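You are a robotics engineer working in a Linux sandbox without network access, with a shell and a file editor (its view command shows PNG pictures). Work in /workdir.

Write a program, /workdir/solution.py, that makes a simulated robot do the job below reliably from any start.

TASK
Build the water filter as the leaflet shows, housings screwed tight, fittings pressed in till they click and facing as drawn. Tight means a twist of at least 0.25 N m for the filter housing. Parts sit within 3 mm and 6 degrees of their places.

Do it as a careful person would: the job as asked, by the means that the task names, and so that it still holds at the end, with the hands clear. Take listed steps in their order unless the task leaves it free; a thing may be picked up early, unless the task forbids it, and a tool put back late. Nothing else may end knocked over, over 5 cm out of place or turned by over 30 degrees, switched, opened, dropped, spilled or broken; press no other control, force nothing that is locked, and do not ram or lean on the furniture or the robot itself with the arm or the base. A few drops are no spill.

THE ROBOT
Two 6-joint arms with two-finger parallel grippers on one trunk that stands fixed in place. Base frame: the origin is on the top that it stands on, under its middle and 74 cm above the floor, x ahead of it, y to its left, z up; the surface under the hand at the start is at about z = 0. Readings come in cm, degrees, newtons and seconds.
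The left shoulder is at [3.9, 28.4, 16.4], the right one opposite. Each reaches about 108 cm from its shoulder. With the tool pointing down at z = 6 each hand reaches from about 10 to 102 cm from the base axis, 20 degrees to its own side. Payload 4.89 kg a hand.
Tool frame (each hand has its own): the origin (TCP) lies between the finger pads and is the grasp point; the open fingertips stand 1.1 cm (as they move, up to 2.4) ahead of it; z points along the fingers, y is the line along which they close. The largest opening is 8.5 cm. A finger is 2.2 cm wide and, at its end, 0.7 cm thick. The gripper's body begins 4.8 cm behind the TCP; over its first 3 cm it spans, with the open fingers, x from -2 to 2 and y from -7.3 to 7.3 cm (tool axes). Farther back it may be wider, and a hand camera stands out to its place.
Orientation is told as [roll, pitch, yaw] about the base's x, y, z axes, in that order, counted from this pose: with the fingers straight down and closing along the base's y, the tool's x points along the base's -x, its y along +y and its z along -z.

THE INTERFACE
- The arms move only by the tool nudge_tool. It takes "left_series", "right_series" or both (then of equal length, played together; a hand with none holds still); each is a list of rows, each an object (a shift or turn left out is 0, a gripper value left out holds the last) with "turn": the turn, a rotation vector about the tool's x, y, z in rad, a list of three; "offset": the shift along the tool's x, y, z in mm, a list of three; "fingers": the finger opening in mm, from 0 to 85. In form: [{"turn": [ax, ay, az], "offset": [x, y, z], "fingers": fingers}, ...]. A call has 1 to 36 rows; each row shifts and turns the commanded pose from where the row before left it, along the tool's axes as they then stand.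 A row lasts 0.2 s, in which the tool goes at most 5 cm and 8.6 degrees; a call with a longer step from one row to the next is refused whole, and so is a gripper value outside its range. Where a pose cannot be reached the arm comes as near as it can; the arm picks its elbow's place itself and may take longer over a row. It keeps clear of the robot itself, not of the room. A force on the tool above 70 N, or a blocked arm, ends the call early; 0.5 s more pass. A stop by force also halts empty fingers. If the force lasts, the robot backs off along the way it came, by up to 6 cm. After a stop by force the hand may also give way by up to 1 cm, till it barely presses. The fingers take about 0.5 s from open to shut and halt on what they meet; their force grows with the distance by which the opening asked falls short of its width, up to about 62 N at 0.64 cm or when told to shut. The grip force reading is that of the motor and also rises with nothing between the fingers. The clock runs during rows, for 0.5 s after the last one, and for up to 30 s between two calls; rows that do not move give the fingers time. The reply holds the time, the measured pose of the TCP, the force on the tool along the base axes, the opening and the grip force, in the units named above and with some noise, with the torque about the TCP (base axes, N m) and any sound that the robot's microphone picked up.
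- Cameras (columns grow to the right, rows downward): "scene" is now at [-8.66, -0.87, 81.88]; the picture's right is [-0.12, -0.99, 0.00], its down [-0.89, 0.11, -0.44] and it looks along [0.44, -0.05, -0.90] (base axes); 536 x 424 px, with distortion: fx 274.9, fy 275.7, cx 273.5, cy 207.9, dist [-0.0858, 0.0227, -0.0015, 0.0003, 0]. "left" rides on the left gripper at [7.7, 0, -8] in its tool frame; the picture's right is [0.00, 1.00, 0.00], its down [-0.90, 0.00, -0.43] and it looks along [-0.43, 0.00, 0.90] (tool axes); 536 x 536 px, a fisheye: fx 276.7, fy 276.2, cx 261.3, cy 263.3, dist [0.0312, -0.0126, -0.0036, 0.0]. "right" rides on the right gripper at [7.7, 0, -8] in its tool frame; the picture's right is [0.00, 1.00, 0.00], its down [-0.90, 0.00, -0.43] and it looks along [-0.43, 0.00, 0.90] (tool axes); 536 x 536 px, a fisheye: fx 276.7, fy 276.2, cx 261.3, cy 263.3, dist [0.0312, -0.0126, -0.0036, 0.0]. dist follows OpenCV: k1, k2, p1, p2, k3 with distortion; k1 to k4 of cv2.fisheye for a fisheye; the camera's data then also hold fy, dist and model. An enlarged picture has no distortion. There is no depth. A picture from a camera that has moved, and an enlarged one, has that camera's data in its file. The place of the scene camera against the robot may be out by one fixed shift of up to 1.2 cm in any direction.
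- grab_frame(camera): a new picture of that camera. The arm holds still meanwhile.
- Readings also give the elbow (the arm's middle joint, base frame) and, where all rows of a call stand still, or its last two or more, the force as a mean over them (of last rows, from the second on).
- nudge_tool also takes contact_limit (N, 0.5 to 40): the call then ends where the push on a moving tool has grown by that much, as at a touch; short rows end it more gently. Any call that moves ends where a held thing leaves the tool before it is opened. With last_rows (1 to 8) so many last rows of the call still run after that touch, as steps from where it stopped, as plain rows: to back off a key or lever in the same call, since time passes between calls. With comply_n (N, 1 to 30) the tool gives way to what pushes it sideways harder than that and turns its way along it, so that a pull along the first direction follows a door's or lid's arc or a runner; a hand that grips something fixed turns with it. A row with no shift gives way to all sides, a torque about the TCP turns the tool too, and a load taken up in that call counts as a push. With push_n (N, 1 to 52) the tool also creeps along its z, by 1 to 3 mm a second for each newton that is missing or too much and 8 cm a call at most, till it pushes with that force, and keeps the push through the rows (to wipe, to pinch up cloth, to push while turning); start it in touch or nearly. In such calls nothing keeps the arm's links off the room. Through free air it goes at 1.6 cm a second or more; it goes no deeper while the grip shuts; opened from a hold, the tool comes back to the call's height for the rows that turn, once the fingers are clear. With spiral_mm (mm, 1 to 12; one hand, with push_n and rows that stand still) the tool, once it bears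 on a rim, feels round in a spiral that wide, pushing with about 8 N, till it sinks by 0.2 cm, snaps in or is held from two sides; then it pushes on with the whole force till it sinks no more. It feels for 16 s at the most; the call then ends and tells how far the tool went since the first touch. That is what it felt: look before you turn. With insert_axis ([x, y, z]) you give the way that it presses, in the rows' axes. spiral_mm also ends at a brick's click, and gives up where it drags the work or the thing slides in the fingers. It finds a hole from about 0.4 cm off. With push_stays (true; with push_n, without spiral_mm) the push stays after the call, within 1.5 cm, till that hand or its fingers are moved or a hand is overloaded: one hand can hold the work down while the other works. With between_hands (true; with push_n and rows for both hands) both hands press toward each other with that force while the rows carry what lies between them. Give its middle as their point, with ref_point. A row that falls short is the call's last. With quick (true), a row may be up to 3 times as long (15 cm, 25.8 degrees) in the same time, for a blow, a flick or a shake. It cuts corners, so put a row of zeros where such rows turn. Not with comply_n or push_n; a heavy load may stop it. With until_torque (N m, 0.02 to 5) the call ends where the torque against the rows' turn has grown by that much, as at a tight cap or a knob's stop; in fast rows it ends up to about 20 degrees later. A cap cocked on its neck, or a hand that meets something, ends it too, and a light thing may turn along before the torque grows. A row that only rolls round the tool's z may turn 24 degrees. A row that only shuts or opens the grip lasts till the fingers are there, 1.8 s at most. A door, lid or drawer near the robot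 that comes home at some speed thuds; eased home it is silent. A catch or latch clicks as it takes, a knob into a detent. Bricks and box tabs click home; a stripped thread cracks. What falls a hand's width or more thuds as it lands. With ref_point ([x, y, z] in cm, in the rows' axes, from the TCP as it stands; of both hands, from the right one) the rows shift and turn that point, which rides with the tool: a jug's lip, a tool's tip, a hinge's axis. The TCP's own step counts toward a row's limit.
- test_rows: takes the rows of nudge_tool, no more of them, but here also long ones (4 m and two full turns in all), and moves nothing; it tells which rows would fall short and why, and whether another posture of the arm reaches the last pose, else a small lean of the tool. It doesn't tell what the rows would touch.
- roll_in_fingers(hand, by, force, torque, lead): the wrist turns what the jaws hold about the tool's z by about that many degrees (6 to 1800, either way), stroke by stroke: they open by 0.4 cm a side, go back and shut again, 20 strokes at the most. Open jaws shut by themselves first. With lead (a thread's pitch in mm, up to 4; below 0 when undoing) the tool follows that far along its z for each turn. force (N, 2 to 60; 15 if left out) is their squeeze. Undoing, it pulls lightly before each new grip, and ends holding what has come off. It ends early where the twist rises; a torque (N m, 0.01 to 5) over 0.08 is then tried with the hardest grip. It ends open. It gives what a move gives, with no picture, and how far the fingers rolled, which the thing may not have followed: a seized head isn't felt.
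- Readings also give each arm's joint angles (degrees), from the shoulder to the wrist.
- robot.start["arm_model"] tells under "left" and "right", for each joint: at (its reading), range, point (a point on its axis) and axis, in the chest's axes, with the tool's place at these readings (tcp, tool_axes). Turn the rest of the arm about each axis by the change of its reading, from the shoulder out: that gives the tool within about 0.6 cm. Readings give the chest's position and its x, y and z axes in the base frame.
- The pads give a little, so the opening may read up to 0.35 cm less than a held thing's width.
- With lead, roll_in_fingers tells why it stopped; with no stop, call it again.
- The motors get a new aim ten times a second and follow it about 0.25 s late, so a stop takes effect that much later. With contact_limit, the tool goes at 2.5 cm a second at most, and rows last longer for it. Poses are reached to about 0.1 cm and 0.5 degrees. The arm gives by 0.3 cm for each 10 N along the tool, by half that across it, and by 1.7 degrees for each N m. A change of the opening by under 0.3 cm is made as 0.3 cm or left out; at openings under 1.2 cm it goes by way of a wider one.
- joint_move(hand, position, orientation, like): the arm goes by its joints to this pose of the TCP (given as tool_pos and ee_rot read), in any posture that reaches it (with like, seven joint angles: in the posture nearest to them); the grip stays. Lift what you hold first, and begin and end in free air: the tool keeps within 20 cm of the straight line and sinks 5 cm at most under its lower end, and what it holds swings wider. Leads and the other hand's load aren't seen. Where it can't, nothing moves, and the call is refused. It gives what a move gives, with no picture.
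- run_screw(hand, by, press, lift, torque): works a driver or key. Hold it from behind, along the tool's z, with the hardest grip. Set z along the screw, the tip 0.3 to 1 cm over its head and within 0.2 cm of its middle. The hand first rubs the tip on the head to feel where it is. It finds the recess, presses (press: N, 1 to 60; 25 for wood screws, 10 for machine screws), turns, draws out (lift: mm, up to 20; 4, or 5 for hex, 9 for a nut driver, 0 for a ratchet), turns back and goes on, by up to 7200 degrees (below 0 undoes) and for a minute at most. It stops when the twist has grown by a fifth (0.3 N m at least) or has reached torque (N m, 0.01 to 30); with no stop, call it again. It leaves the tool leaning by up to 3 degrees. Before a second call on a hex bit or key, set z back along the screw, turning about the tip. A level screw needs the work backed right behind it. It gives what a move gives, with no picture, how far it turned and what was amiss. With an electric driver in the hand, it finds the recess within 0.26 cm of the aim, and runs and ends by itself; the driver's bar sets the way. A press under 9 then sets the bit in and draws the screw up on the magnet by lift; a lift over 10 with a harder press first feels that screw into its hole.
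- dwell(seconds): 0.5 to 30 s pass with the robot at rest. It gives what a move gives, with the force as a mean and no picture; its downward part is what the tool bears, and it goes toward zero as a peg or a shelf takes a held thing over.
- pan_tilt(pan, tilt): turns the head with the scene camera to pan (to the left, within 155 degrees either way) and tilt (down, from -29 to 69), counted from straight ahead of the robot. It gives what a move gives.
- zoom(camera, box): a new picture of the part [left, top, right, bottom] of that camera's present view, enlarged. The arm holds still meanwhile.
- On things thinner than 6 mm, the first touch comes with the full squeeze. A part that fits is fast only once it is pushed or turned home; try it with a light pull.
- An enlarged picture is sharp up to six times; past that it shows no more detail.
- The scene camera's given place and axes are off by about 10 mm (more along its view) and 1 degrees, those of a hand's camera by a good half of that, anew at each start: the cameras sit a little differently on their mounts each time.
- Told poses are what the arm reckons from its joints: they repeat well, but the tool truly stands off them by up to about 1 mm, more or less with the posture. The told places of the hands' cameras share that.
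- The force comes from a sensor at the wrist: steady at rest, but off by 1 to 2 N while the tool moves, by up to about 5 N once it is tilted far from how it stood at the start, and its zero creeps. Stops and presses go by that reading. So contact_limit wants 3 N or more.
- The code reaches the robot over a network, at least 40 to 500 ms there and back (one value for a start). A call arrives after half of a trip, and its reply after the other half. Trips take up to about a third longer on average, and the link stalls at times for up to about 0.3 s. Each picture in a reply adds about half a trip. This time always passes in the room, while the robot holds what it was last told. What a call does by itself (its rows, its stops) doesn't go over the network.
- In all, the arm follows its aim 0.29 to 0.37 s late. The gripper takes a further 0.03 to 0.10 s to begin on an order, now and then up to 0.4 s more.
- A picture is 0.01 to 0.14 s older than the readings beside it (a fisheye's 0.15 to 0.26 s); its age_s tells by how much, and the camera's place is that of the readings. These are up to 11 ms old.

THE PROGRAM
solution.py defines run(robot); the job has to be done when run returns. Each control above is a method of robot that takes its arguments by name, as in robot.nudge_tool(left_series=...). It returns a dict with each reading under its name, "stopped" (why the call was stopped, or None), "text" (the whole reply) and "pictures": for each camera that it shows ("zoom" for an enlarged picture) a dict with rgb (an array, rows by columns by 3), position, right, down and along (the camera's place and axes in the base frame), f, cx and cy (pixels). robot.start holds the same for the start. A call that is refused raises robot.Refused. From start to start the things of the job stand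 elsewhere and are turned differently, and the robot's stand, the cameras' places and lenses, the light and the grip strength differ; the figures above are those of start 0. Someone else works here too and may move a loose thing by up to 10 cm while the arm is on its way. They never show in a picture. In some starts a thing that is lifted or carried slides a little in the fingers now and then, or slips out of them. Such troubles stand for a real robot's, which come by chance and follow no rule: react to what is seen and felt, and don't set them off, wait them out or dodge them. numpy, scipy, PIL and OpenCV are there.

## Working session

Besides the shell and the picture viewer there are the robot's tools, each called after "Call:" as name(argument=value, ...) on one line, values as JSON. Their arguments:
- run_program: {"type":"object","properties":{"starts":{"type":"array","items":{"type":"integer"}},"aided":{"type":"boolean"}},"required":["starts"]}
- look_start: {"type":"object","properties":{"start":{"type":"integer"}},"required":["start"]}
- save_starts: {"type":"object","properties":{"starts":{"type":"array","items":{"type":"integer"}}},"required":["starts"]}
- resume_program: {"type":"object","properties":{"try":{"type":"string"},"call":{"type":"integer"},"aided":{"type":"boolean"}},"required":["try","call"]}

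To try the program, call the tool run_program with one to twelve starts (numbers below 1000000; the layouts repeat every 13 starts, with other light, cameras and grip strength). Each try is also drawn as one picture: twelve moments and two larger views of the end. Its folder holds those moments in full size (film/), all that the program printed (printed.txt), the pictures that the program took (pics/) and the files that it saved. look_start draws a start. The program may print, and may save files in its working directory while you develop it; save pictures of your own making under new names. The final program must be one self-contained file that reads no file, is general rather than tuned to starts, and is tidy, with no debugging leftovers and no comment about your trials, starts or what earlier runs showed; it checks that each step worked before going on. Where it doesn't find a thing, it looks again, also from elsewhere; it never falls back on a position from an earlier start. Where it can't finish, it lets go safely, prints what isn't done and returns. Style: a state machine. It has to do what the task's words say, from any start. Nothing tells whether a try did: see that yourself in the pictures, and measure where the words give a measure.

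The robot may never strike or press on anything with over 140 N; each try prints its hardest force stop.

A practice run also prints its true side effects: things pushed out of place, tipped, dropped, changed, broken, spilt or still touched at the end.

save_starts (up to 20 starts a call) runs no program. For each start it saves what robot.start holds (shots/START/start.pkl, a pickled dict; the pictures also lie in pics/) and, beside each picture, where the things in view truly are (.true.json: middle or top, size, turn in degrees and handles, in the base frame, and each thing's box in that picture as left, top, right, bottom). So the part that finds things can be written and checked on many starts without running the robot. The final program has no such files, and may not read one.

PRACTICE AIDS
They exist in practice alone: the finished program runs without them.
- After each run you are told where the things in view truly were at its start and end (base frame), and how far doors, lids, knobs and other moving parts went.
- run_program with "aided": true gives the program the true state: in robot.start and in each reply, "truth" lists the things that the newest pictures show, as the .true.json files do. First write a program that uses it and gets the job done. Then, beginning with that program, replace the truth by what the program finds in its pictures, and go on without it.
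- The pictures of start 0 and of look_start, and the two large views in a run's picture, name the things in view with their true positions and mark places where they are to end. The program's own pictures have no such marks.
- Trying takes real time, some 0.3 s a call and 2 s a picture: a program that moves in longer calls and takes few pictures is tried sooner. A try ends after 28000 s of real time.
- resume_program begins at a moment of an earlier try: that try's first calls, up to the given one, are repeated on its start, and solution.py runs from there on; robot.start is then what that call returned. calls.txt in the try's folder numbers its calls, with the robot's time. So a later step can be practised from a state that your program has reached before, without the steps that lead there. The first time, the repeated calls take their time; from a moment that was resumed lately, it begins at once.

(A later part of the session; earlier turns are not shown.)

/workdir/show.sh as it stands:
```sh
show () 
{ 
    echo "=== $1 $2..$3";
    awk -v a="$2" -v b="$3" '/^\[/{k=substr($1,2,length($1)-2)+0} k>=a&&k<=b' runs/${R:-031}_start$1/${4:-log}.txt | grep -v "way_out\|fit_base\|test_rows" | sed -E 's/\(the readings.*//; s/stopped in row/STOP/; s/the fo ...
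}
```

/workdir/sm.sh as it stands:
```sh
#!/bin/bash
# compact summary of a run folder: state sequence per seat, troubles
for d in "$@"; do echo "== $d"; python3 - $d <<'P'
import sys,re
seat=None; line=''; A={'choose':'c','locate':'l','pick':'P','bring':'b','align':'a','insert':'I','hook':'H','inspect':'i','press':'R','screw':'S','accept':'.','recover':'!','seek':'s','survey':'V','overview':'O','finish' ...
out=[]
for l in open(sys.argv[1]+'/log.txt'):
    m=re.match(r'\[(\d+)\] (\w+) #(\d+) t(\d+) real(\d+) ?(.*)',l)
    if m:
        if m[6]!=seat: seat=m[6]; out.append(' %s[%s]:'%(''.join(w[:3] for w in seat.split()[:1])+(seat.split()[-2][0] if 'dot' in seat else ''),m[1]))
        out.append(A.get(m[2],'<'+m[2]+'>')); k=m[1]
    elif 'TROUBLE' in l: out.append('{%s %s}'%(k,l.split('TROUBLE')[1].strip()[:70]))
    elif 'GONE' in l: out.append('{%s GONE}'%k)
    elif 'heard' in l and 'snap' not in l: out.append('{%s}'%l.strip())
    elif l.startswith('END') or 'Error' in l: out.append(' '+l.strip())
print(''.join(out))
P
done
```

```bash
cd /workdir; cat src/50_motion.py; ./sm.sh runs/042_start109 runs/042_start119
```

```text
# ------------------------------------------------------------------------ moving among things

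MAST = Shape([tube((0, 0, 0), (0, 0, 5.3), 5.3), tube((-3.5, 0, 10), (-11, 0, 80), 3.5)], [box((-8, -3, 4), (3.5, 3, 13.5))])
UNSEEN = Shape(boxes=[box((23, -60, 0), (60, 60, 19))])
GRIPPER_COVER = Shape([tube((2, 0, -24), (2, 0, 4), 10)])
WAY_MARGIN, LINK_MARGIN = 1.8, 2.0
CLEAR_SIGHT = turn(Y, -12) @ Z


def share_in_sight(eye, shape, T, bodies):
    points = carry(T, shape.skin()[::max(1, len(shape.skin()) // 24), :3])
    hidden = np.zeros(len(points), bool)
    for other, place in bodies:
        back = inverse(place)
        hidden |= other.first_hit(carry(back, eye), carry(back, points)) < 0.98
    return 1 - hidden.mean()


class World:
    """What is known about the table: the filter base, the boards, the parts, and the room around."""

    def __init__(self):
        self.base, self.leaflet, self.boards, self.things, self.room = None, None, {}, [], []

    def bodies(self, *without):
        fixed = [(BOARDS[side], T) for side, T in self.boards.items()] + [(BASE, self.base)]
        return fixed + [thing.body for thing in self.things if thing not in without]

    def loose(self, kind=None):
        return [thing for thing in self.things if not thing.seat and kind in (None, thing.kind)]

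    def missing(self):
        """How many parts of each kind have no known place."""
        counts = {kind: kind.count - sum(thing.kind is kind for thing in self.things) for kind in KINDS.values()}
        return {kind: count for kind, count in counts.items() if count}

    def move_base(self, T):
        """Takes a new pose for the base, and with it for the parts that sit in it."""
        for thing in self.things:
            if thing.seat:
                thing.T = T @ inverse(self.base) @ thing.T
        self.base = T

    def set_room(self, *covers):
        """Shuts off the leaflet's stand, the walls with the window sill, the robot's mast, and the covers."""
        left, right = max(self.boards['left'][1, 3] + 28.5, 56.5), self.boards['right'][1, 3] - 45
        walls = [box((-50, left, 0), (100, 120, 150)), box((-50, left - 3, 45), (100, 120, 51)),
                 box((-50, -120, 0), (100, right, 150)), box((self.leaflet[0, 3] + 18, -120, 0), (120, 120, 150))]
        self.room = [(Shape(boxes=[box((-1, -22.5, -2), (16, 22.5, 31))]), self.leaflet)]
        self.room += [(shape, np.eye(4)) for shape in (Shape(boxes=walls), MAST, *covers)]


class Hand(Arm):
    """An arm that finds its own way among the things, with or without a load.

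    Only one hand works at a time; the other one waits in its parking place."""

    def __init__(self, link, side, world):
        super().__init__(link, side)
        self.world, self.other, self.dice = world, None, np.random.default_rng(0)
        self.held, self.grip, self.firm_grip, self.held_width = None, None, None, 0.0
        self.parking = pose((48, 36 * self.outward, 46), DOWN)
        self.parked = [self.links(self.joints(self.parking)), (GRIPPER_COVER, self.parking)]

    def link_gaps(self, poses, margin=0.0):
        """How far the arm keeps from the things, the room and the robot at each pose; None if one can't be taken."""
        hull, links, own = Gripper.at(WIDEST).hull, [], []
        for T, gripper in zip(poses, posed(hull, poses)):
            q = self.joints(T, margin)
            if q is None:
                return None
            bones = self.bones(q)
            links.append(np.vstack([bone_balls(bones[2:]), gripper]))
            own.append(min(bone_gap(gripper, bones[:3] + bones[4:5]), bone_gap(bone_balls(bones[5:]), bones[:3])))
        links = np.array(links)
        room = gaps(links[:, :-len(hull)], self.world.bodies(self.held) + self.world.room).min(axis=1)
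        return np.min([own, room, gaps(links, self.other.parked, table=False).min(axis=1)], axis=0)

    def can_take(self, poses):
        found = self.link_gaps(poses, 1.5)
        return found is not None and found.min() >= LINK_MARGIN

    def tool_gaps(self, poses):
        """How far the gripper and its load keep from the things at each pose."""
        balls = Gripper.at(self.width).balls
        if self.held:
            balls = np.vstack([balls, posed(self.held.kind.shape.skin(), [self.grip])[0]])
        return gaps(posed(balls, poses), self.world.bodies(self.held) + self.world.room).min(axis=1)

    @staticmethod
    def corners(A, B):
        """Lists of corners for a way from A to B, the low and direct ones first."""
        low, high = sorted((A[2, 3], B[2, 3]))
        yield []
        for height in np.r_[np.arange(low + 3, high, 4), high + np.array([0, 2.5, 5, 8, 12, 16, 21, 27])]:
            if height < 52:
                yield [raised(T, height - T[2, 3]) for T in (A, B) if T[2, 3] < height]
        for height, x in itertools.product((24, 34, 42), (32, 40, 48)):
            start, end = (raised(T, max(height, high) - T[2, 3]) for T in (A, B))
            yield [start, shifted(start, X * (x - A[0, 3])), shifted(end, X * (x - B[0, 3])), end]

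    def way_out(self, T, is_clear):
        """Corners from T to an upright pose in the open, found by trying short random steps; empty if there are none."""
        side = self.outward * np.clip(self.outward * T[1, 3], -5, 32)
        goal = self.rolled(pose((40, side, 38), DOWN), np.clip(self.joints(T, -11)[5], -150, 150))
        paths, grown = [[T]], True
        for _ in range(250):
            last = paths[-1][-1]
            for rest in ([raised(last, max(30 - last[2, 3], 1)), goal], [goal]) if grown else ():
                if is_clear([last] + rest):
                    return paths[-1] + rest
            path = paths[self.dice.integers(len(paths))]
            twist = np.r_[self.dice.normal(0, 3, 3) + Z - path[-1][:3, 2], self.dice.normal(0, 0.12, 3)]
            step = twisted(path[-1], twist, path[-1][:3, 3])
            grown = is_clear([path[-1], step])
            paths += [path + [step]] if grown else []
        return []

    def routes(self, A, B):
        """Clear ways from A to B, each as the poses of its rows: the plain ones, then winding ones with less room."""
        ends, link_ends = self.tool_gaps([A, B]), self.link_gaps([A, B], -11)
        if link_ends is None:
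            return
        link_need = min(LINK_MARGIN, link_ends.min() - 0.3)

        def rows(stops, widening=0.04):
            found = []
            for start, end in zip(stops, stops[1:]):
                poses = self.line(start, end)
                if poses is None:
                    return []
                places, free = np.array(poses)[:, :3, 3], self.tool_gaps(poses)
                need = np.minimum(*(gap - 0.15 + widening * np.linalg.norm(places - T[:3, 3], axis=1) for gap, T in zip(ends, (A, B))))
                links = self.link_gaps(poses) if (free >= np.minimum(need, WAY_MARGIN)).all() else None
                if links is None or links.min() < link_need:
                    return []
                found += paced(start, poses, np.clip(1.2 * np.minimum(free, links + 0.5), 1.5, ROW_SHIFT))
                found += [end] if free[-1] < WAY_MARGIN and end is not B else []
            return found

        yield from filter(None, (rows([A] + via + [B], 0.15) for via in self.corners(A, B)))
        for _ in range(2):
            tail = self.way_out(B, rows)
            head = tail and self.way_out(A, rows)
            yield from filter(None, [head and rows(head + tail[::-1])])

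    def travel(self, T, patience=4, guarded=True):
        """Goes to T by a clear way, feeling its way at a low end. Returns False, without moving, if there is none."""
        self.aim = self.T
        for rows in itertools.islice(self.routes(self.aim, T), patience):
            probe = [rows[k] for k in np.unique(np.linspace(0, len(rows) - 1, ROWS_PER_CALL).round().astype(int))]
            if 'fall short' not in self.link.call('test_rows', **{self.side + '_series': self.rows(probe)})['text']:
                near = [T[2, 3] < 20 and np.linalg.norm((row - T)[:3, 3]) < 6 for row in rows].count(True)
                stopped = (self.play(rows[:-near]) or self.play(rows[-near:] + [T], contact_limit=12) if near and guarded
                           else self.play(rows + [T] * 2))
                if stopped:
                    raise Trouble(f'the move ended early: {stopped}')
                return True
        return False

    def go(self, T):
        if not self.travel(T, 12):
            raise Trouble('there is no clear way')

    def park(self):
        if np.linalg.norm(self.T[:3, 3] - self.parking[:3, 3]) > 1:
            self.go(self.parking)

    def has_load(self):
        return self.held is not None and self.width > max(self.held_width - 0.3, self.held_width / 2)

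    def let_go(self, spare, distance):
        """Opens the fingers by `spare` and draws the hand back along its own axis."""
        self.fingers(max(self.width, self.held_width if self.held else 0) + spare)
        self.held = None
        self.straight(backed(self.aim, distance), 1.0, rest=1)

    def picture(self, point, width):
        """An enlarged picture of what lies round the point, placed by the tool's own reading."""
        part = self.camera.box_around(self.T @ self.mount, point, width)
        reply = self.link.call('zoom', camera=self.side, box=part)
        if self.held:
            self.held.T = self.T @ self.grip
        return View(self.camera, reply['pictures']['zoom'], self.T @ self.mount, self.pieces() + self.other.pieces())

    def look(self, point, distance, width, count, earlier=(), subject=None, rolling=0.0, along=(0, 0, 0)):
        """Adds pictures of the point to the earlier views, each from another side, until there are `count`.

        With a subject (shape, pose, bodies around it), it prefers places from which little of that is
        hidden; with `rolling`, places in which the camera is rolled differently; with `along`, a sight that way."""
        views = list(earlier)
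        for _ in range(count - len(views)):
            offers, now = [], self.q
            for lean, azimuth in [(0, 0)] + [(18, a) for a in range(0, 360, 60)] + [(34, a) for a in range(0, 360, 30)]:
                sight = turn(Z, azimuth) @ turn(Y, lean) @ -Z
                worth = min([angle(sight, point - view.eye) for view in views] + [45]) if views else -0.5 * lean
                worth += 70 * share_in_sight(point - distance * sight, *subject) if subject else 0
                worth += 40 * abs(sight @ along)
                for roll, more in itertools.product(range(0, 360, 45), (0, 8)):
                    R = turn(Z, roll) @ DOWN
                    R = swing(R @ CLEAR_SIGHT, sight) @ R
                    T = pose(point - (distance + more) * sight - R @ self.mount[:3, 3], R)
                    q = self.joints(T, 5)
                    if q is not None:
                        novelty = min([angle(R[:, 1], view.T[:3, 0]) for view in views] + [120])
                        effort = 0.07 * np.abs(q - now).max() + 0.1 * angle(R[:, 2], -Z) + 2 * more
                        offers.append((effort - worth - rolling * novelty, len(offers), T))
            clear = (T for _, _, T in sorted(offers) if self.tool_gaps([T])[0] > 3 and self.can_take([T]))
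            if not any(self.travel(T, guarded=False) for T in itertools.islice(clear, 6)):
                raise Trouble('there is no place to look from')
            views.append(self.picture(point, width))
        return views


== runs/042_start109
 gasw[0]:OVsclPbaHriRi. gasb[14]:clPbaHriRi. gasg[26]:clPbaHriRilPb{39 the part has slipped out}!ssclP{45 the hand met something on its way to the part}!clP{49 the hand met something on its way to the part}!clP{53 the hand met something on its way to the part}!clP<shove>ssclP{63 the hand met something on its way to the part}!clP{67 the hand met something on its way to the part}!clP{71 the hand met something on its way to the part}!F END todo 15 troubles 7 t619 real1041
== runs/042_start119
 gasw[0]:OVsclPbaHriRi. gasb[14]:clPbaHriRi. gasg[26]:clPbaHriRi. whiw[38]:clPbaIri. blab[48]:clPbaIri. greg[58]:clPbaIri. pluw[68]:clPbaIuri. plub[79]:clssclPbaIuri. plug[94]:clPbaIuri. houw[105]:clPbaIriS. houb[116]:clPbaIriS. houg[127]:clPbaIriS. gau[138]:clPbaIrclPbaIuri. elb[156]:clPbaIuri. kno[167]:clPbaIuri. col[178]:clPbaIri. spo[188]:clPbaI{194 the part does not go into its seat}!ba{197 the part met something on its way down}!clssclPba{207 the part met something on its way down}!ba{210 the part met something on its way down}!clssclP{218 the fingers did not shut on the part as planned}!clP{222 the fingers did not shut on the part as planned}!clP<shove>ssclP<shove>ssclPba{240 the part met something on its way down}!ba{243 the part met something on its way down}!F END todo 1 troubles 8 t1867 real2767
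```

```bash
cd /workdir; export R=042; source show.sh; show 109 31 41 detail 260; cat src/20_parts.py
```

```text
=== 109 31..41
[31] align #190 t310 real732 gasket at the green dot
   #191 nudge l n2  f -> [26.56, -9.21, 8.92] [0.0, 0.1, -99.9] w0.69 g50 F[-0.3, -0.3, 0.1] M[0.04, -0.04, 0.02]  
   #192 nudge l n2 {'contact_limit': 6} f -> [26.54, -9.22, 8.03] [0.0, 0.1, -99.9] w0.69 g51 F[-0.1, -0.4, 0.2] M[0.06, 0.01, 0.01]  
   #193 zoom left [79, 197, 336, 453]
      measure_grip 0.84 d[ 0.01 -0.01 -0.02] r[-0.3 -0.1  0.1] w0.69 at [24.24 -8.8   5.5 ] t0.3 y-100 | true [24.2, -8.8, 5.7] t0 y-79.0 err [ 0.04 -0.    0.05] 
      refit moved [-0.02 -0.01 -0.01] score 0.83 vis 0.67 
   #194 nudge l n2  f -> [26.41, -9.19, 7.92] [0.0, 0.1, -99.9] w0.69 g51 F[0.2, -0.4, 0.0] M[0.05, 0.04, 0.01]  
[32] hook #194 t315 real738 gasket at the green dot
   #195 nudge l n2  f -> [26.16, -9.2, 8.16] [4.4, 0.1, -99.9] w0.69 g51 F[-0.1, -0.2, 0.1] M[0.01, 0.0, 0.01]  
   #196 nudge l n12 {'contact_limit': 4} f -> [26.19, -9.18, 7.68] [4.4, 0.2, -99.9] w0.69 g51 F[-0.2, 0.4, 0.5] M[-0.02, -0.02, 0.0] STOP 8 (left hand): contact
   #197 nudge l n3  f -> [26.28, -9.15, 7.78] [4.8, -0.2, -99.8] w0.69 g51 F[-2.2, 1.1, 0.5] M[0.01, 0.05, 0.03]  
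[33] release #197 t320 real746 gasket at the green dot
   #198 nudge l n1  f13.899999999999999 -> [26.29, -9.15, 7.78] [4.8, -0.2, -99.8] w1.40 g0 F[-0.3, 0.0, 0.0] M[-0.01, -0.04, 0.01]  
   #199 nudge l n4  f -> [26.05, -9.07, 10.72] [4.8, -0.2, -99.8] w1.40 g0 F[-0.3, 0.1, -0.4] M[-0.03, -0.04, -0.01]  
      release at [24.2  -8.79  5.06] t5.1 y-100 height 1.86 
[34] inspect #199 t323 real748 gasket at the green dot
   #200 zoom left [70, 122, 370, 422]
   #202 nudge l n7  f -> [20.13, -12.92, 18.99] [-0.2, 12.1, -135.1] w1.40 g0 F[-0.2, 0.9, -0.1] M[-0.11, -0.02, -0.02]  
   #203 zoom left [155, 89, 370, 304]
      follow_base True 0.86 [32.16 -5.84 -0.  ] t0.0 y-160 | true [32.2, -5.8] y-160.0 
      seen 0.87 [24.23 -8.78  4.6 ] t8.6 y-160 off [ 0.06 -0.02  1.41] yawerr 0.0 | true [24.2, -8.8, 4.8] t10 y-78.0 err [-0.    0.    0.05]
[35] press #203 t327 real753 gasket at the green dot
   #204 nudge l n1  f48.0 -> [20.13, -12.93, 18.98] [-0.2, 12.1, -135.0] w4.80 g0 F[-0.3, 0.8, -0.1] M[-0.1, -0.03, -0.03]  
   #206 nudge l n5  f -> [22.0, -11.04, 14.14] [3.1, 5.7, -105.6] w4.80 g0 F[-0.1, 0.1, 0.5] M[-0.02, -0.01, 0.01]  
   #207 nudge l n7 {'contact_limit': 12} f -> [24.2, -8.81, 8.36] [0.1, -0.2, -70.1] w4.80 g0 F[0.0, -0.6, 0.3] M[0.08, 0.01, 0.01]  
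   #208 zoom left [148, 183, 377, 413]
      refit moved [ 0.03 -0.03 -0.  ] score 0.81 vis 0.73 
   #209 nudge l n2  f -> [24.18, -8.79, 8.03] [0.1, -0.2, -70.1] w4.80 g0 F[0.2, -0.4, 0.1] M[0.04, 0.04, 0.01]  
   #210 nudge l n7 {'contact_limit': 35} f -> [24.33, -8.82, 7.04] [0.5, 0.0, -70.1] w4.72 g0 F[-0.3, -0.1, 3.7] M[0.1, -0.05, 0.0] STOP 7 (left hand): contact
   #211 nudge l n3  f -> [24.12, -8.77, 10.75] [-0.2, -0.4, -70.1] w4.72 g0 F[-0.2, -0.6, -0.2] M[0.08, -0.03, -0.02]  
      press pressed False 
[36] inspect #211 t340 real765 gasket at the green dot
   #212 zoom left [114, 120, 414, 419]
   #214 nudge l n6  f -> [24.21, -14.55, 18.93] [-0.1, 12.0, -89.8] w4.72 g0 F[0.3, -0.1, 0.1] M[0.0, 0.07, 0.03]  
   #215 zoom left [155, 89, 370, 304]
      follow_base True 0.87 [32.16 -5.85 -0.  ] t0.0 y-160 | true [32.2, -5.8] y-160.0 
      seen 0.91 [24.17 -8.71  4.31] t9.7 y-160 off [-0.    0.06  1.11] yawerr 0.0 | true [24.2, -8.7, 4.5] t11 y-78.0 err [-0.02 -0.05  0.06]
[37] locate #215 t343 real770 gasket at the green dot
   #217 nudge l n16  f -> [48.01, 36.03, 46.04] [0.1, 0.1, 0.0] w4.72 g0 F[-0.2, -0.7, 0.0] M[0.09, -0.02, 0.01]  
   #219 nudge r n12  f -> [30.1, -8.8, 20.14] [0.3, 12.1, 0.3] w5.04 g0 F[0.0, -0.7, 0.3] M[0.1, -0.03, -0.01]  
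   #220 zoom right [151, 103, 355, 308]
   #222 nudge r n10  f -> [35.0, -16.9, 14.36] [-12.8, 44.0, -52.6] w5.04 g0 F[-1.1, -0.7, 0.8] M[0.0, -0.17, -0.16]  
   #223 zoom right [151, 103, 355, 307]
      detect ['gasket'] any=(False,)
          gasket 0.90 [24.18 -8.66  4.17] t9.8 y-160 | true [24.2, -8.7, 4.5] t11 y-78.0 err [-0.   -0.   -0.08] 
[38] pick #223 t356 real780 gasket at the green dot
      first_move gasket n36 None 
      first_move gasket n96 6.18 right w0.70 gcost1.72 lean37 open2.3 -> table lean6 
   #224 nudge r n1  f23.0 -> [34.99, -16.89, 14.36] [-12.7, 44.0, -52.6] w2.32 g0 F[-1.0, -0.6, 1.2] M[-0.03, -0.18, -0.15]  
   #226 nudge r n27  f -> [25.54, -10.9, 11.24] [-20.0, -12.8, 123.8] w2.32 g0 F[1.0, -1.3, -0.4] M[0.19, 0.11, 0.07]  
   #227 nudge r n15 {'contact_limit': 12} f -> [20.72, -7.76, 9.65] [9.0, 36.3, -140.9] w2.32 g0 F[1.6, -1.5, -0.4] M[0.2, 0.14, 0.17]  
   #228 zoom right [195, 220, 371, 397]
      fit in pick moved [ 0.01 -0.03  0.  ] [ 0. -0. -0.] agree 0.86 vis 0.48 0.86 | true [24.2, -8.7, 4.5] t11 y-78.0 err [ 0.   -0.03 -0.08]
   #229 nudge r n7 {'contact_limit': 6} f -> [22.35, -7.06, 7.22] [8.9, 36.3, -141.0] w2.32 g0 F[1.0, -0.8, -0.2] M[0.1, 0.1, 0.09]  
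   #230 nudge r n1  f0.0 -> [22.32, -7.05, 7.21] [8.8, 36.2, -140.9] w0.76 g52 F[-1.8, -0.5, 0.1] M[0.08, 0.19, 0.15]  
   #231 nudge r n5  f -> [22.43, -7.01, 10.11] [8.7, 36.1, -141.0] w0.71 g52 F[3.1, 0.0, -11.6] M[0.14, 0.17, 0.13]  
   #232 zoom right [193, 246, 380, 433]
      measure_grip 0.60 d[ 0.01  0.04 -0.04] r[-0.2  0.8  0.4] w0.71 at [24.29 -8.63  7.05] t10.5 y31 | true [24.4, -8.8, 7.7] t3 y-78.0 err [-0.1   0.12 -0.4 ] 
[39] bring #232 t381 real807 gasket at the green dot
      first_move gasket n5 3.00 right w0.70 gcost0.00 lean26 open0.7 -> table lean3 
   #234 nudge r n7  f -> [22.36, 8.53, 12.89] [3.8, -0.7, -155.7] w0.00 g38 F[-0.2, -0.8, -0.4] M[0.12, -0.04, 0.02]  
   #235 nudge r n3 {'contact_limit': 12} f -> [22.29, 8.53, 6.21] [3.7, -0.6, -155.7] w0.00 g37 F[-0.3, -0.5, 0.4] M[0.09, -0.02, 0.03]  
   #236 zoom right [194, 245, 381, 433]
  !!! TROUBLE the part has slipped out
[40] recover #236 t389 real815 gasket at the green dot
   #237 nudge r n3  f -> [22.29, 8.53, 6.22] [3.7, -0.6, -155.7] w0.00 g38 F[-0.3, -0.4, 0.4] M[0.08, -0.03, 0.02]  
   #238 nudge r n1  f14.6 -> [22.29, 8.53, 6.21] [3.7, -0.6, -155.7] w1.48 g0 F[-0.4, -0.4, 0.4] M[0.07, -0.05, 0.02]  
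   #239 nudge r n6  f -> [22.3, 8.82, 10.19] [3.7, -0.6, -155.7] w1.48 g0 F[-0.3, -0.8, -0.7] M[0.12, -0.04, 0.0]  
[41] seek #239 t394 real819 gasket at the green dot
   #241 nudge r n30  f -> [48.05, -36.04, 45.95] [0.2, -0.1, -0.1] w1.48 g0 F[-0.6, 0.0, -0.5] M[0.01, -0.09, 0.01]  
   #243 nudge l n11  f -> [27.76, 5.9, 36.54] [0.1, 11.9, -0.1] w4.72 g0 F[0.2, -1.0, -0.1] M[0.15, 0.05, -0.01]  
   #244 zoom left [129, 63, 393, 328]
   #246 nudge l n15  f -> [44.56, 10.31, 28.44] [29.8, 32.8, 59.8] w4.72 g0 F[0.5, -3.2, 0.6] M[0.35, 0.01, -0.28]  
   #247 zoom left [129, 64, 393, 328]
   #249 nudge l n9  f -> [25.77, -9.88, 33.05] [22.7, -13.3, 47.1] w4.72 g0 F[0.9, 0.0, 0.0] M[0.01, 0.12, 0.07]  
   #250 zoom left [130, 64, 394, 329]
      detect ['gasket'] any=(False,)
          gasket 0.62 [30.41 -0.78  3.2 ] t0.0 y0 | true [30.4, -0.7, 3.5] t0 y-98.0 err [ 0.01 -0.08 -0.05] 
      detect [] any=(True,) 
# ---------------------------------------------------------------------------------------- parts

SLAB_TOP, BOSS_TOP, SOCKET_TOP, BOARD_TOP, RAIL_TOP = 3.2, 5.0, 4.6, 1.0, 1.8
STAGES = {'white': -8.5, 'black': 0.0, 'green': 8.5}
PORTS = {'elbow': (-14.3, -2.4), 'gauge': (-14.3, 2.4), 'knob': (14.3, -2.7), 'spout': (14.3, 2.0)}


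def base_shape():
    tubes, circles = [], []
    for x in STAGES.values():
        tubes += lathe([(SLAB_TOP, 2.2), (BOSS_TOP, 2.2)], (x, 0, 0), bore=1.825)
        tubes += lathe([(SLAB_TOP, 0.625), (4.53, 0.625), (4.65, 0.505)], (x, 0, 0))
        circles.append((np.array([x, -3.7, 3.25]), Z, 0.714))
    for port, outer, bore in (('elbow', 1.0, 0.575), ('gauge', 0.85, 0.425), ('spout', 1.1, 0.675)):
        tubes += lathe([(SLAB_TOP, outer), (SOCKET_TOP - 0.08, outer)], PORTS[port] + (0,), bore=bore)
        tubes.append(tube(PORTS[port] + (SOCKET_TOP - 0.08,), PORTS[port] + (SOCKET_TOP,), outer))
    tubes += lathe([(SLAB_TOP, 0.9), (3.84, 0.9), (3.84, 0.4), (4.95, 0.4), (5.05, 0.3)], PORTS['knob'] + (0,))
    return Shape(tubes, [box((-17, -4.8, 0), (17, 4.8, SLAB_TOP))], circles)


def board_shape(holders, rail_middle, rail_gap, rail_length):
    x, y = rail_middle
    rails = [box((x + side * rail_gap - 0.28, y - rail_length, BOARD_TOP),
                 (x + side * rail_gap + 0.28, y + rail_length, RAIL_TOP)) for side in (-1, 1)]
    return Shape([tube((x, y, BOARD_TOP), (x, y, top), r, bore=bore) for x, y, top, r, bore in holders],
                 [box((-12, -12, 0), (12, 12, BOARD_TOP))] + rails, box_edges=True, step=0.4)


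def spout_shape():
    bend = np.radians(np.arange(0, 181, 18))
    way = [(0, 0, 4.9)] + [(3 - 3 * np.cos(a), 0, 13.08 + 3 * np.sin(a)) for a in bend] + [(6, 0, 11.75)]
    return Shape(lathe([(0, 0.55), (0.1, 0.64), (1.2, 0.64), (1.2, 0.99), (4.25, 0.99), (4.9, 0.47)])
                 + [tube(a, b, 0.47, edges=False) for a, b in zip(way, way[1:])], circles=[(np.array(way[-1]), Z, 0.47)])


BASE = base_shape()
BOARD = Shape(boxes=[box((-12, -12, 0), (12, 12, BOARD_TOP))], box_edges=True, step=0.5)
LEAFLET = Shape(boxes=[box((0, -21.25, 0), (0.3, 21.25, 30.1))], box_edges=True, step=0.6)
BOARDS = {'left': board_shape([(-0.2, y, 2.0, 1.0, 0.65) for y in (-7.8, 0, 7.8)], (-7.8, 0), 1.5, 11.1),
          'right': board_shape([(-7.8, 6, 2.6, 0.95, 0.575), (-7.8, 0, 2.6, 0.78, 0.425), (-0.5, 6.8, 4.2, 1.4, 1.05)],
                               (-7.8, -7.4), 0.95, 2.4)}
GASKET = Shape(lathe([(0, 2.68), (0.5, 2.68)], bore=2.25), step=0.2)
CARTRIDGE = Shape(lathe([(0, 1.65), (8.5, 1.65)], bore=0.675), step=0.2)
PLUG = Shape(lathe([(0, 0.52), (0.1, 0.62), (0.8, 0.62), (0.8, 1.49), (1.1, 1.49), (1.1, 0.79), (2.2, 0.79), (2.3, 0.69)]),
             step=0.12)
HOUSING_NUT = lathe([(0, 2.65), (1.8, 2.65)], bore=2.27)
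HOUSING = Shape(HOUSING_NUT + [tube(1.8 * Z, 9.45 * Z, 2.57, edges=False), tube(9.45 * Z, 10 * Z, 2.57, 2.22)],
                opaque=Shape(HOUSING_NUT))
ELBOW = Shape(lathe([(0, 0.47), (0.08, 0.55), (1.2, 0.55), (1.2, 1.0), (3.9, 1.0), (4.2, 0.7)])
              + [tube((0.7, 0, 3.03), (2.8, 0, 3.03), 0.79, edges=False), tube((2.8, 0, 3.03), (3.08, 0, 3.03), 0.6)],
              circles=[(np.array([2.8, 0, 3.03]), X, 0.79)], step=0.15)
GAUGE = Shape(lathe([(0, 0.38), (1.2, 0.38)]) + [tube((0, 0, 1.2), (0, 0, 2.4), 0.66, edges=False),
                                                 tube((-0.85, 0, 4.2), (0.85, 0, 4.2), 1.89)], step=0.15)
KNOB = Shape(lathe([(0, 1.22), (1.85, 1.22), (2.0, 1.1)]), circles=[(np.zeros(3), Z, 0.45)], step=0.13)
COLLAR = Shape(lathe([(0, 1.65), (0.95, 1.65)], bore=1.14), step=0.15)
SPOUT = spout_shape()
```

```bash
cd /workdir; S=2 python3 dbg.py 042_start109 34 36 2>&1 | tail -3; cat src/40_arm.py
```

```text
# ------------------------------------------------------------------------------------ the arms

DOWN = np.diag([-1.0, 1.0, -1.0])
PAD_LENGTH, PAD_HALF_WIDTH, WIDEST = 3.75, 1.1, 8.5
ROW_SHIFT, ROW_TURN, ROWS_PER_CALL, FINEST_STEP = 4.6, 8.2, 36, 0.1


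def fingertip(opening):
    """How far the fingertips stand ahead of the TCP."""
    return np.sqrt(5.715 ** 2 - (opening / 2 - 0.535) ** 2) - 3.265


def pad_marks(opening):
    """The lines of the finger pads that show sharply to the hand's own camera."""
    lines = np.array([[(1.1, 0.145, -3.6), (1.1, 0.145, -0.4)], [(1.1, 0.655, -3.4), (1.1, 0.655, -0.5)],
                      [(-1.1, 0, -3.5), (-1.1, 0, -0.5)], [(1.1, 0.1, -0.3), (1.1, 0.6, -0.3)],
                      [(1.1, 0.2, -3.69), (1.1, 0.6, -3.69)]]) + (0, opening / 2, fingertip(opening))
    return Shape(lines=np.vstack([lines, lines * (1, -1, 1)]), step=0.06)


class Gripper:
    """The gripper at one opening: as a shape that hides things, and as balls that may not touch any."""

    _known = {}

    @classmethod
    def at(cls, opening):
        opening = round(float(np.clip(opening, 0, WIDEST)) * 20) / 20
        if opening not in cls._known:
            cls._known[opening] = cls(opening)
        return cls._known[opening]

    def __init__(self, opening):
        y, tip = opening / 2, fingertip(opening)
        knuckle, pivot = np.array([0, y + 0.8, tip - 4.5]), np.array([0, 1.3, -8.0])
        elbow = np.array([0, y + 2.75, tip - 5.25])
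        crank = np.array([0, np.interp(opening, (0, 4, 8.5), (5.8, 6.3, 6.6)), -6.5 - 0.29 * opening])
        pad = [(x, y + dy, tip - dz, 0) for x in (-1.1, -0.37, 0.37, 1.1) for dy in (0, 0.7)
               for dz in (0, 0.55, 1.2, 2.0, 2.9, PAD_LENGTH)]
        finger = [(x, y + 1.35, tip - dz, 0) for x in (-0.8, 0, 0.8) for dz in (0.75, 1.5, 2.4, 3.3)]
        for start, end, count, spread in ((knuckle, pivot, 6, (-1.3, 0, 1.3)), (knuckle, elbow, 3, (-0.7, 0.7)),
                                          (elbow, crank, 5, (-0.6, 0.6))):
            for k, centre in enumerate(np.linspace(start, end, count)):
                finger += [np.r_[centre + X * x * (0.65 if k == 0 else 1), 0.65] for x in spread]
        finger += [(0, 1, -6.4, 1.6), (0, 2.4, -8.5, 2.1), (-3.9, 0.8, -9.9, 1.7), (-3.9, 0.8, -11.3, 1.7),
                   (8.2, 0.9, -10.2, 1.95), (2.3, 1.6, -11.7, 1.3), (-2.3, 1.6, -11.7, 1.3)]
        half = np.vstack([pad, finger])
        self.balls = np.vstack([half, half * (1, -1, 1, 1), [(5.3, 0, -12, 1)],
                                [(0, 0, z, 4) for z in (-13.5, -16, -19, -22)]])
        self.hull = self.balls[(self.balls[:, 3] > 1) | (np.arange(len(self.balls)) % 3 == 0)]
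        self.on_pad = np.zeros(len(self.balls), bool)
        self.on_pad[:len(pad)] = self.on_pad[len(half):len(half) + len(pad)] = True
        boxes = [box((-1.15, s * y, tip - PAD_LENGTH - 0.5), (1.15, s * (y + 1.4), tip)) for s in (-1, 1)]
        boxes.append(box((-2, -2.6, -11), (2, 2.6, -4.8)))
        tubes = [tube((a + X * x) * (1, s, 1), (b + X * x) * (1, s, 1), 0.75) for s in (-1, 1)
                 for a, b, x in ((knuckle, pivot, 1.25), (knuckle, pivot, 0), (knuckle, elbow, 0.7), (elbow, crank, 0.6))]
        self.shape = Shape(tubes, boxes)


class Trouble(Exception):
    """A step did not go as planned."""


class Link:
    """The line to the robot. It keeps the newest readings and notes when a click is heard."""

    def __init__(self, robot):
        self.robot, self.readings, self.clicked = robot, robot.start, False

    def call(self, tool, **arguments):
        try:
            reply = getattr(self.robot, tool)(**arguments)
        except self.robot.Refused as refusal:
            raise Trouble(f'{tool} was refused: {refusal}') from refusal
        if 'left_tool_pos' in reply:
            self.readings = reply
        self.clicked |= any(sound in str(reply.get('heard')) for sound in ('snap', 'click'))
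        return reply


class Arm:
    """One arm: its readings, its kinematics, and moves along given poses."""

    def __init__(self, link, side):
        self.link, self.side = link, side
        start = link.robot.start
        model, self.real = start['arm_model'][side], [0, 1, 3, 4, 5, 6]
        chest = pose(start['chest position'], np.array(start['chest axes']).T)
        self.points = carry(chest, model['point'])[self.real]
        self.axes = unit(np.array(model['axis'])[self.real] @ chest[:3, :3].T)
        self.zero, self.limits = np.array(model['at'])[self.real], np.array(model['range'])[self.real] + (5, -5)
        self.home = chest @ pose(model['tcp'], Rotation.from_matrix(np.array(model['tool_axes']).T).as_matrix())
        p, a = self.points, self.axes
        self.wrist = p[5] + a[5] * ((p[4] - p[5]) @ a[5])
        self.roll_sense = np.sign(a[5] @ self.home[:3, 2])
        self.outward = 1 if side == 'left' else -1
        self.aim = self.T
        self.camera = Camera(side, start['pictures'][side])
        self.mount = inverse(self.T) @ told_pose(start['pictures'][side])

    def reading(self, name):
        return np.array(self.link.readings[f'{self.side}_{name}'], float)

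    @property
    def T(self):
        return pose(self.reading('tool_pos'), Rotation.from_euler('xyz', self.reading('ee_rot'), True).as_matrix() @ DOWN)

    @property
    def q(self):
        return self.reading('joint angles')[self.real]

    @property
    def width(self):
        return float(self.reading('grip_width'))

    def joints(self, T, margin=0.0):
        """The joint angles for a tool pose in the arm's usual posture; None if it can't be taken."""
        p, a = self.points, self.axes
        G = T @ inverse(self.home)
        wrist = carry(G, self.wrist)
        out, offset = (wrist - p[0]) * (1, 1, 0), (self.wrist - p[0]) @ a[1]
        if np.linalg.norm(out) < abs(offset) + 3:
            return None
        lean = np.degrees(np.arccos(offset / np.linalg.norm(out)))
        t0 = angle_about(a[0], a[1], out) - lean * np.sign(angle_about(a[0], a[1], self.wrist - p[0]))
        back = turn(a[0], -t0)
        wrist, R = p[0] + back @ (wrist - p[0]), back @ G[:3, :3]
        hinge = cross(a[1], R @ a[5])
        if np.linalg.norm(hinge) < 0.25:
            return None
        bend = angle_about(a[1], a[4], unit(hinge) * np.sign(a[4] @ cross(a[1], a[5])))
        level = turn(a[1], bend)
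        t4 = angle_about(a[4], a[5], level.T @ R @ a[5])
        t5 = angle_about(a[5], a[4], turn(a[4], -t4) @ level.T @ R @ a[4])
        upper, fore, span = (v - a[1] * (v @ a[1]) for v in
                             (p[2] - p[1], p[3] - p[2], wrist + level @ (p[3] - self.wrist) - p[1]))
        cos = (span @ span - upper @ upper - fore @ fore) / (2 * np.linalg.norm(upper) * np.linalg.norm(fore))
        if abs(cos) > 0.97:
            return None
        rest = angle_about(a[1], upper, fore)
        fold = np.sign(rest) * np.degrees(np.arccos(cos)) - rest
        t1 = angle_about(a[1], upper + turn(a[1], fold) @ fore, span)
        q = self.zero + [t0, t1, fold * np.sign(a[2] @ a[1]), (bend - t1 - fold) * np.sign(a[3] @ a[1]), t4, t5]
        middle = self.limits.mean(axis=1)
        q = middle + wrap(q - middle)
        return q if ((q > self.limits[:, 0] + margin) & (q < self.limits[:, 1] - margin)).all() else None

    def bones(self, q):
        """The links as (start, end, radius), from the foot to the wrist."""
        p, frames, G = self.points, [], np.eye(4)
        for point, axis, degrees in zip(p, self.axes, q - self.zero):
            G = G @ pivoted(np.eye(4), turn(axis, degrees), point)
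            frames.append(G)
        shoulder, elbow, forearm, hinge, wrist = (carry(frames[k], v) for k, v in
                                                  ((0, p[1]), (1, p[2]), (2, p[3]), (3, p[4]), (4, self.wrist)))
        upper = carry(frames[1], p[2] + self.axes[1] * ((p[1] - p[2]) @ self.axes[1]))
        return [(p[0] * (1, 1, 0), p[0], 7.0), (p[0], shoulder, 7.0), (shoulder, upper, 6.0), (upper, elbow, 6.5),
                (elbow, forearm, 4.6), (forearm + 2.6 * unit(forearm - hinge), hinge, 4.6),
                (hinge + 1.5 * unit(hinge - wrist), wrist, 4.6)]

    def links(self, q):
        return Shape([tube(a - r * unit(b - a), b + r * unit(b - a), r) for a, b, r in self.bones(q)]), np.eye(4)

    def pieces(self):
        """The arm and its gripper as they now stand, as (shape, pose)."""
        return [self.links(self.q), (Gripper.at(self.width).shape, self.T)]

    def rolled(self, T, last_joint):
        """T turned about the tool's z so that the last joint stands at that angle."""
        q = self.joints(T, -11)
        return None if q is None else T @ flat_pose(0, 0, (last_joint - q[5]) * self.roll_sense)

    def line(self, A, B, fineness=1):
        """Closely spaced poses on the straight way from A to B, on which the last joint stays within its range."""
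        qa, qb = self.joints(A, -11), self.joints(B, -11)
        if qa is None or qb is None:
            return None
        lean = turn_vector(swing(A[:3, 2], B[:3, 2]))
        n = fineness * int(1 + max(np.linalg.norm(B[:3, 3] - A[:3, 3]) / 1.5, np.linalg.norm(lean) / 2.5, abs(qb[5] - qa[5]) / 2.5))
        poses = []
        for s in np.arange(1, n) / n:
            R = Rotation.from_rotvec(lean * s, True).as_matrix() @ A[:3, :3]
            poses.append(self.rolled(pose(A[:3, 3] + s * (B[:3, 3] - A[:3, 3]), R), qa[5] + s * (qb[5] - qa[5])))
            if poses[-1] is None:
                return None
        if max(turn_between(*pair) for pair in zip([A] + poses, poses + [B])) > ROW_TURN:
            return self.line(A, B, 2 * fineness) if fineness < 4 else None
        return poses + [B]

    def rows(self, poses, opening=None):
        rows, last = [], self.aim
        for T in poses:
            step = inverse(last) @ T
            rows.append({'offset': (10 * step[:3, 3]).tolist(), 'turn': np.radians(turn_vector(step[:3, :3])).tolist()})
            if opening is not None:
                rows[-1]['fingers'] = 10 * float(np.clip(opening, 0, WIDEST))
            last = T
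        return rows

    def play(self, poses, opening=None, **options):
        """Moves through the poses, one row each. Returns why it ended early, or None."""
        for k in range(0, len(poses), ROWS_PER_CALL):
            batch = poses[k:k + ROWS_PER_CALL]
            reply = self.link.call('nudge_tool', **{self.side + '_series': self.rows(batch, opening)}, **options)
            stopped = reply['stopped'] or ('out of reach' if 'out of reach' in reply['text'] else None)
            self.aim = self.T if stopped or 'push_n' in options else batch[-1]
            if stopped:
                return stopped
        return None

    def straight(self, T, stride=2.5, rest=0, **options):
        """A short straight move, followed by `rest` rows of standing still."""
        A = self.aim
        spin = turn_vector(A[:3, :3].T @ T[:3, :3])
        n = int(max(np.linalg.norm(T[:3, 3] - A[:3, 3]) / stride, np.linalg.norm(spin) / ROW_TURN)) + 1
        poses = [pose(A[:3, 3] + s * (T[:3, 3] - A[:3, 3]), A[:3, :3] @ Rotation.from_rotvec(spin * s, True).as_matrix())
                 for s in np.arange(1, n + 1) / n]
        return self.play(poses + [T] * rest, **options)

    def feel(self, T, force, stride=0.5):
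        """Moves straight towards T until the tool meets that force. Returns how far from T it ended."""
        self.straight(T, stride, contact_limit=force)
        return np.linalg.norm(self.T[:3, 3] - T[:3, 3])

    def settle(self, T, point=(0, 0, 0)):
        """Moves to a pose close by in free air, and makes up for what is left over at a point of the tool."""
        for _ in range(3):
            now = self.T
            miss = carry(T, point) - carry(now, point)
            rough = turn_between(now, T) > 0.7
            if not rough and np.abs(miss).max() < 0.62 * FINEST_STEP:
                break
            self.aim = now
            if self.straight(T if rough else shifted(now, np.round(miss / FINEST_STEP) * FINEST_STEP), rest=1):
                raise Trouble('the hand met something while taking aim')
        self.aim = T

    def spin(self, degrees, step, **options):
        """Rolls the tool about its own axis. Returns why it ended early, or None."""
        angles = np.linspace(0, degrees, 2 + int(abs(degrees) / step))[1:]
        for k in range(0, len(angles), ROWS_PER_CALL):
            start = self.aim @ flat_pose(0, 0, -angles[k - 1] if k else 0)
            stopped = self.play([start @ flat_pose(0, 0, a) for a in angles[k:k + ROWS_PER_CALL]], **options)
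            if stopped:
                return stopped
        return None

    def fingers(self, opening):
        self.play([self.aim], opening)


def bone_balls(bones):
    return np.vstack([np.c_[np.linspace(a, b, n), np.full(n, r)] for a, b, r in bones
                      for n in [2 + int(np.linalg.norm(b - a) / r + 0.01)]])


def bone_gap(balls, bones):
    """The least distance between balls and bones."""
    start, end, radius = (np.array(v) for v in zip(*bones))
    span, sight = end - start, balls[:, None, :3] - start
    part = np.clip((sight * span).sum(axis=2) / (span * span).sum(axis=1), 0, 1)
    return (np.linalg.norm(sight - part[..., None] * span, axis=2) - radius - balls[:, 3:]).min()


def paced(start, poses, strides):
    """Picks from closely spaced poses those that make rows of at most the given strides."""
    rows, last = [], start
    for T, ahead, stride in zip(poses, poses[1:], strides):
        if np.linalg.norm((ahead - last)[:3, 3]) > stride or turn_between(last, ahead) > ROW_TURN:
            rows.append(T)
            last = T
    return rows + poses[-1:]
```

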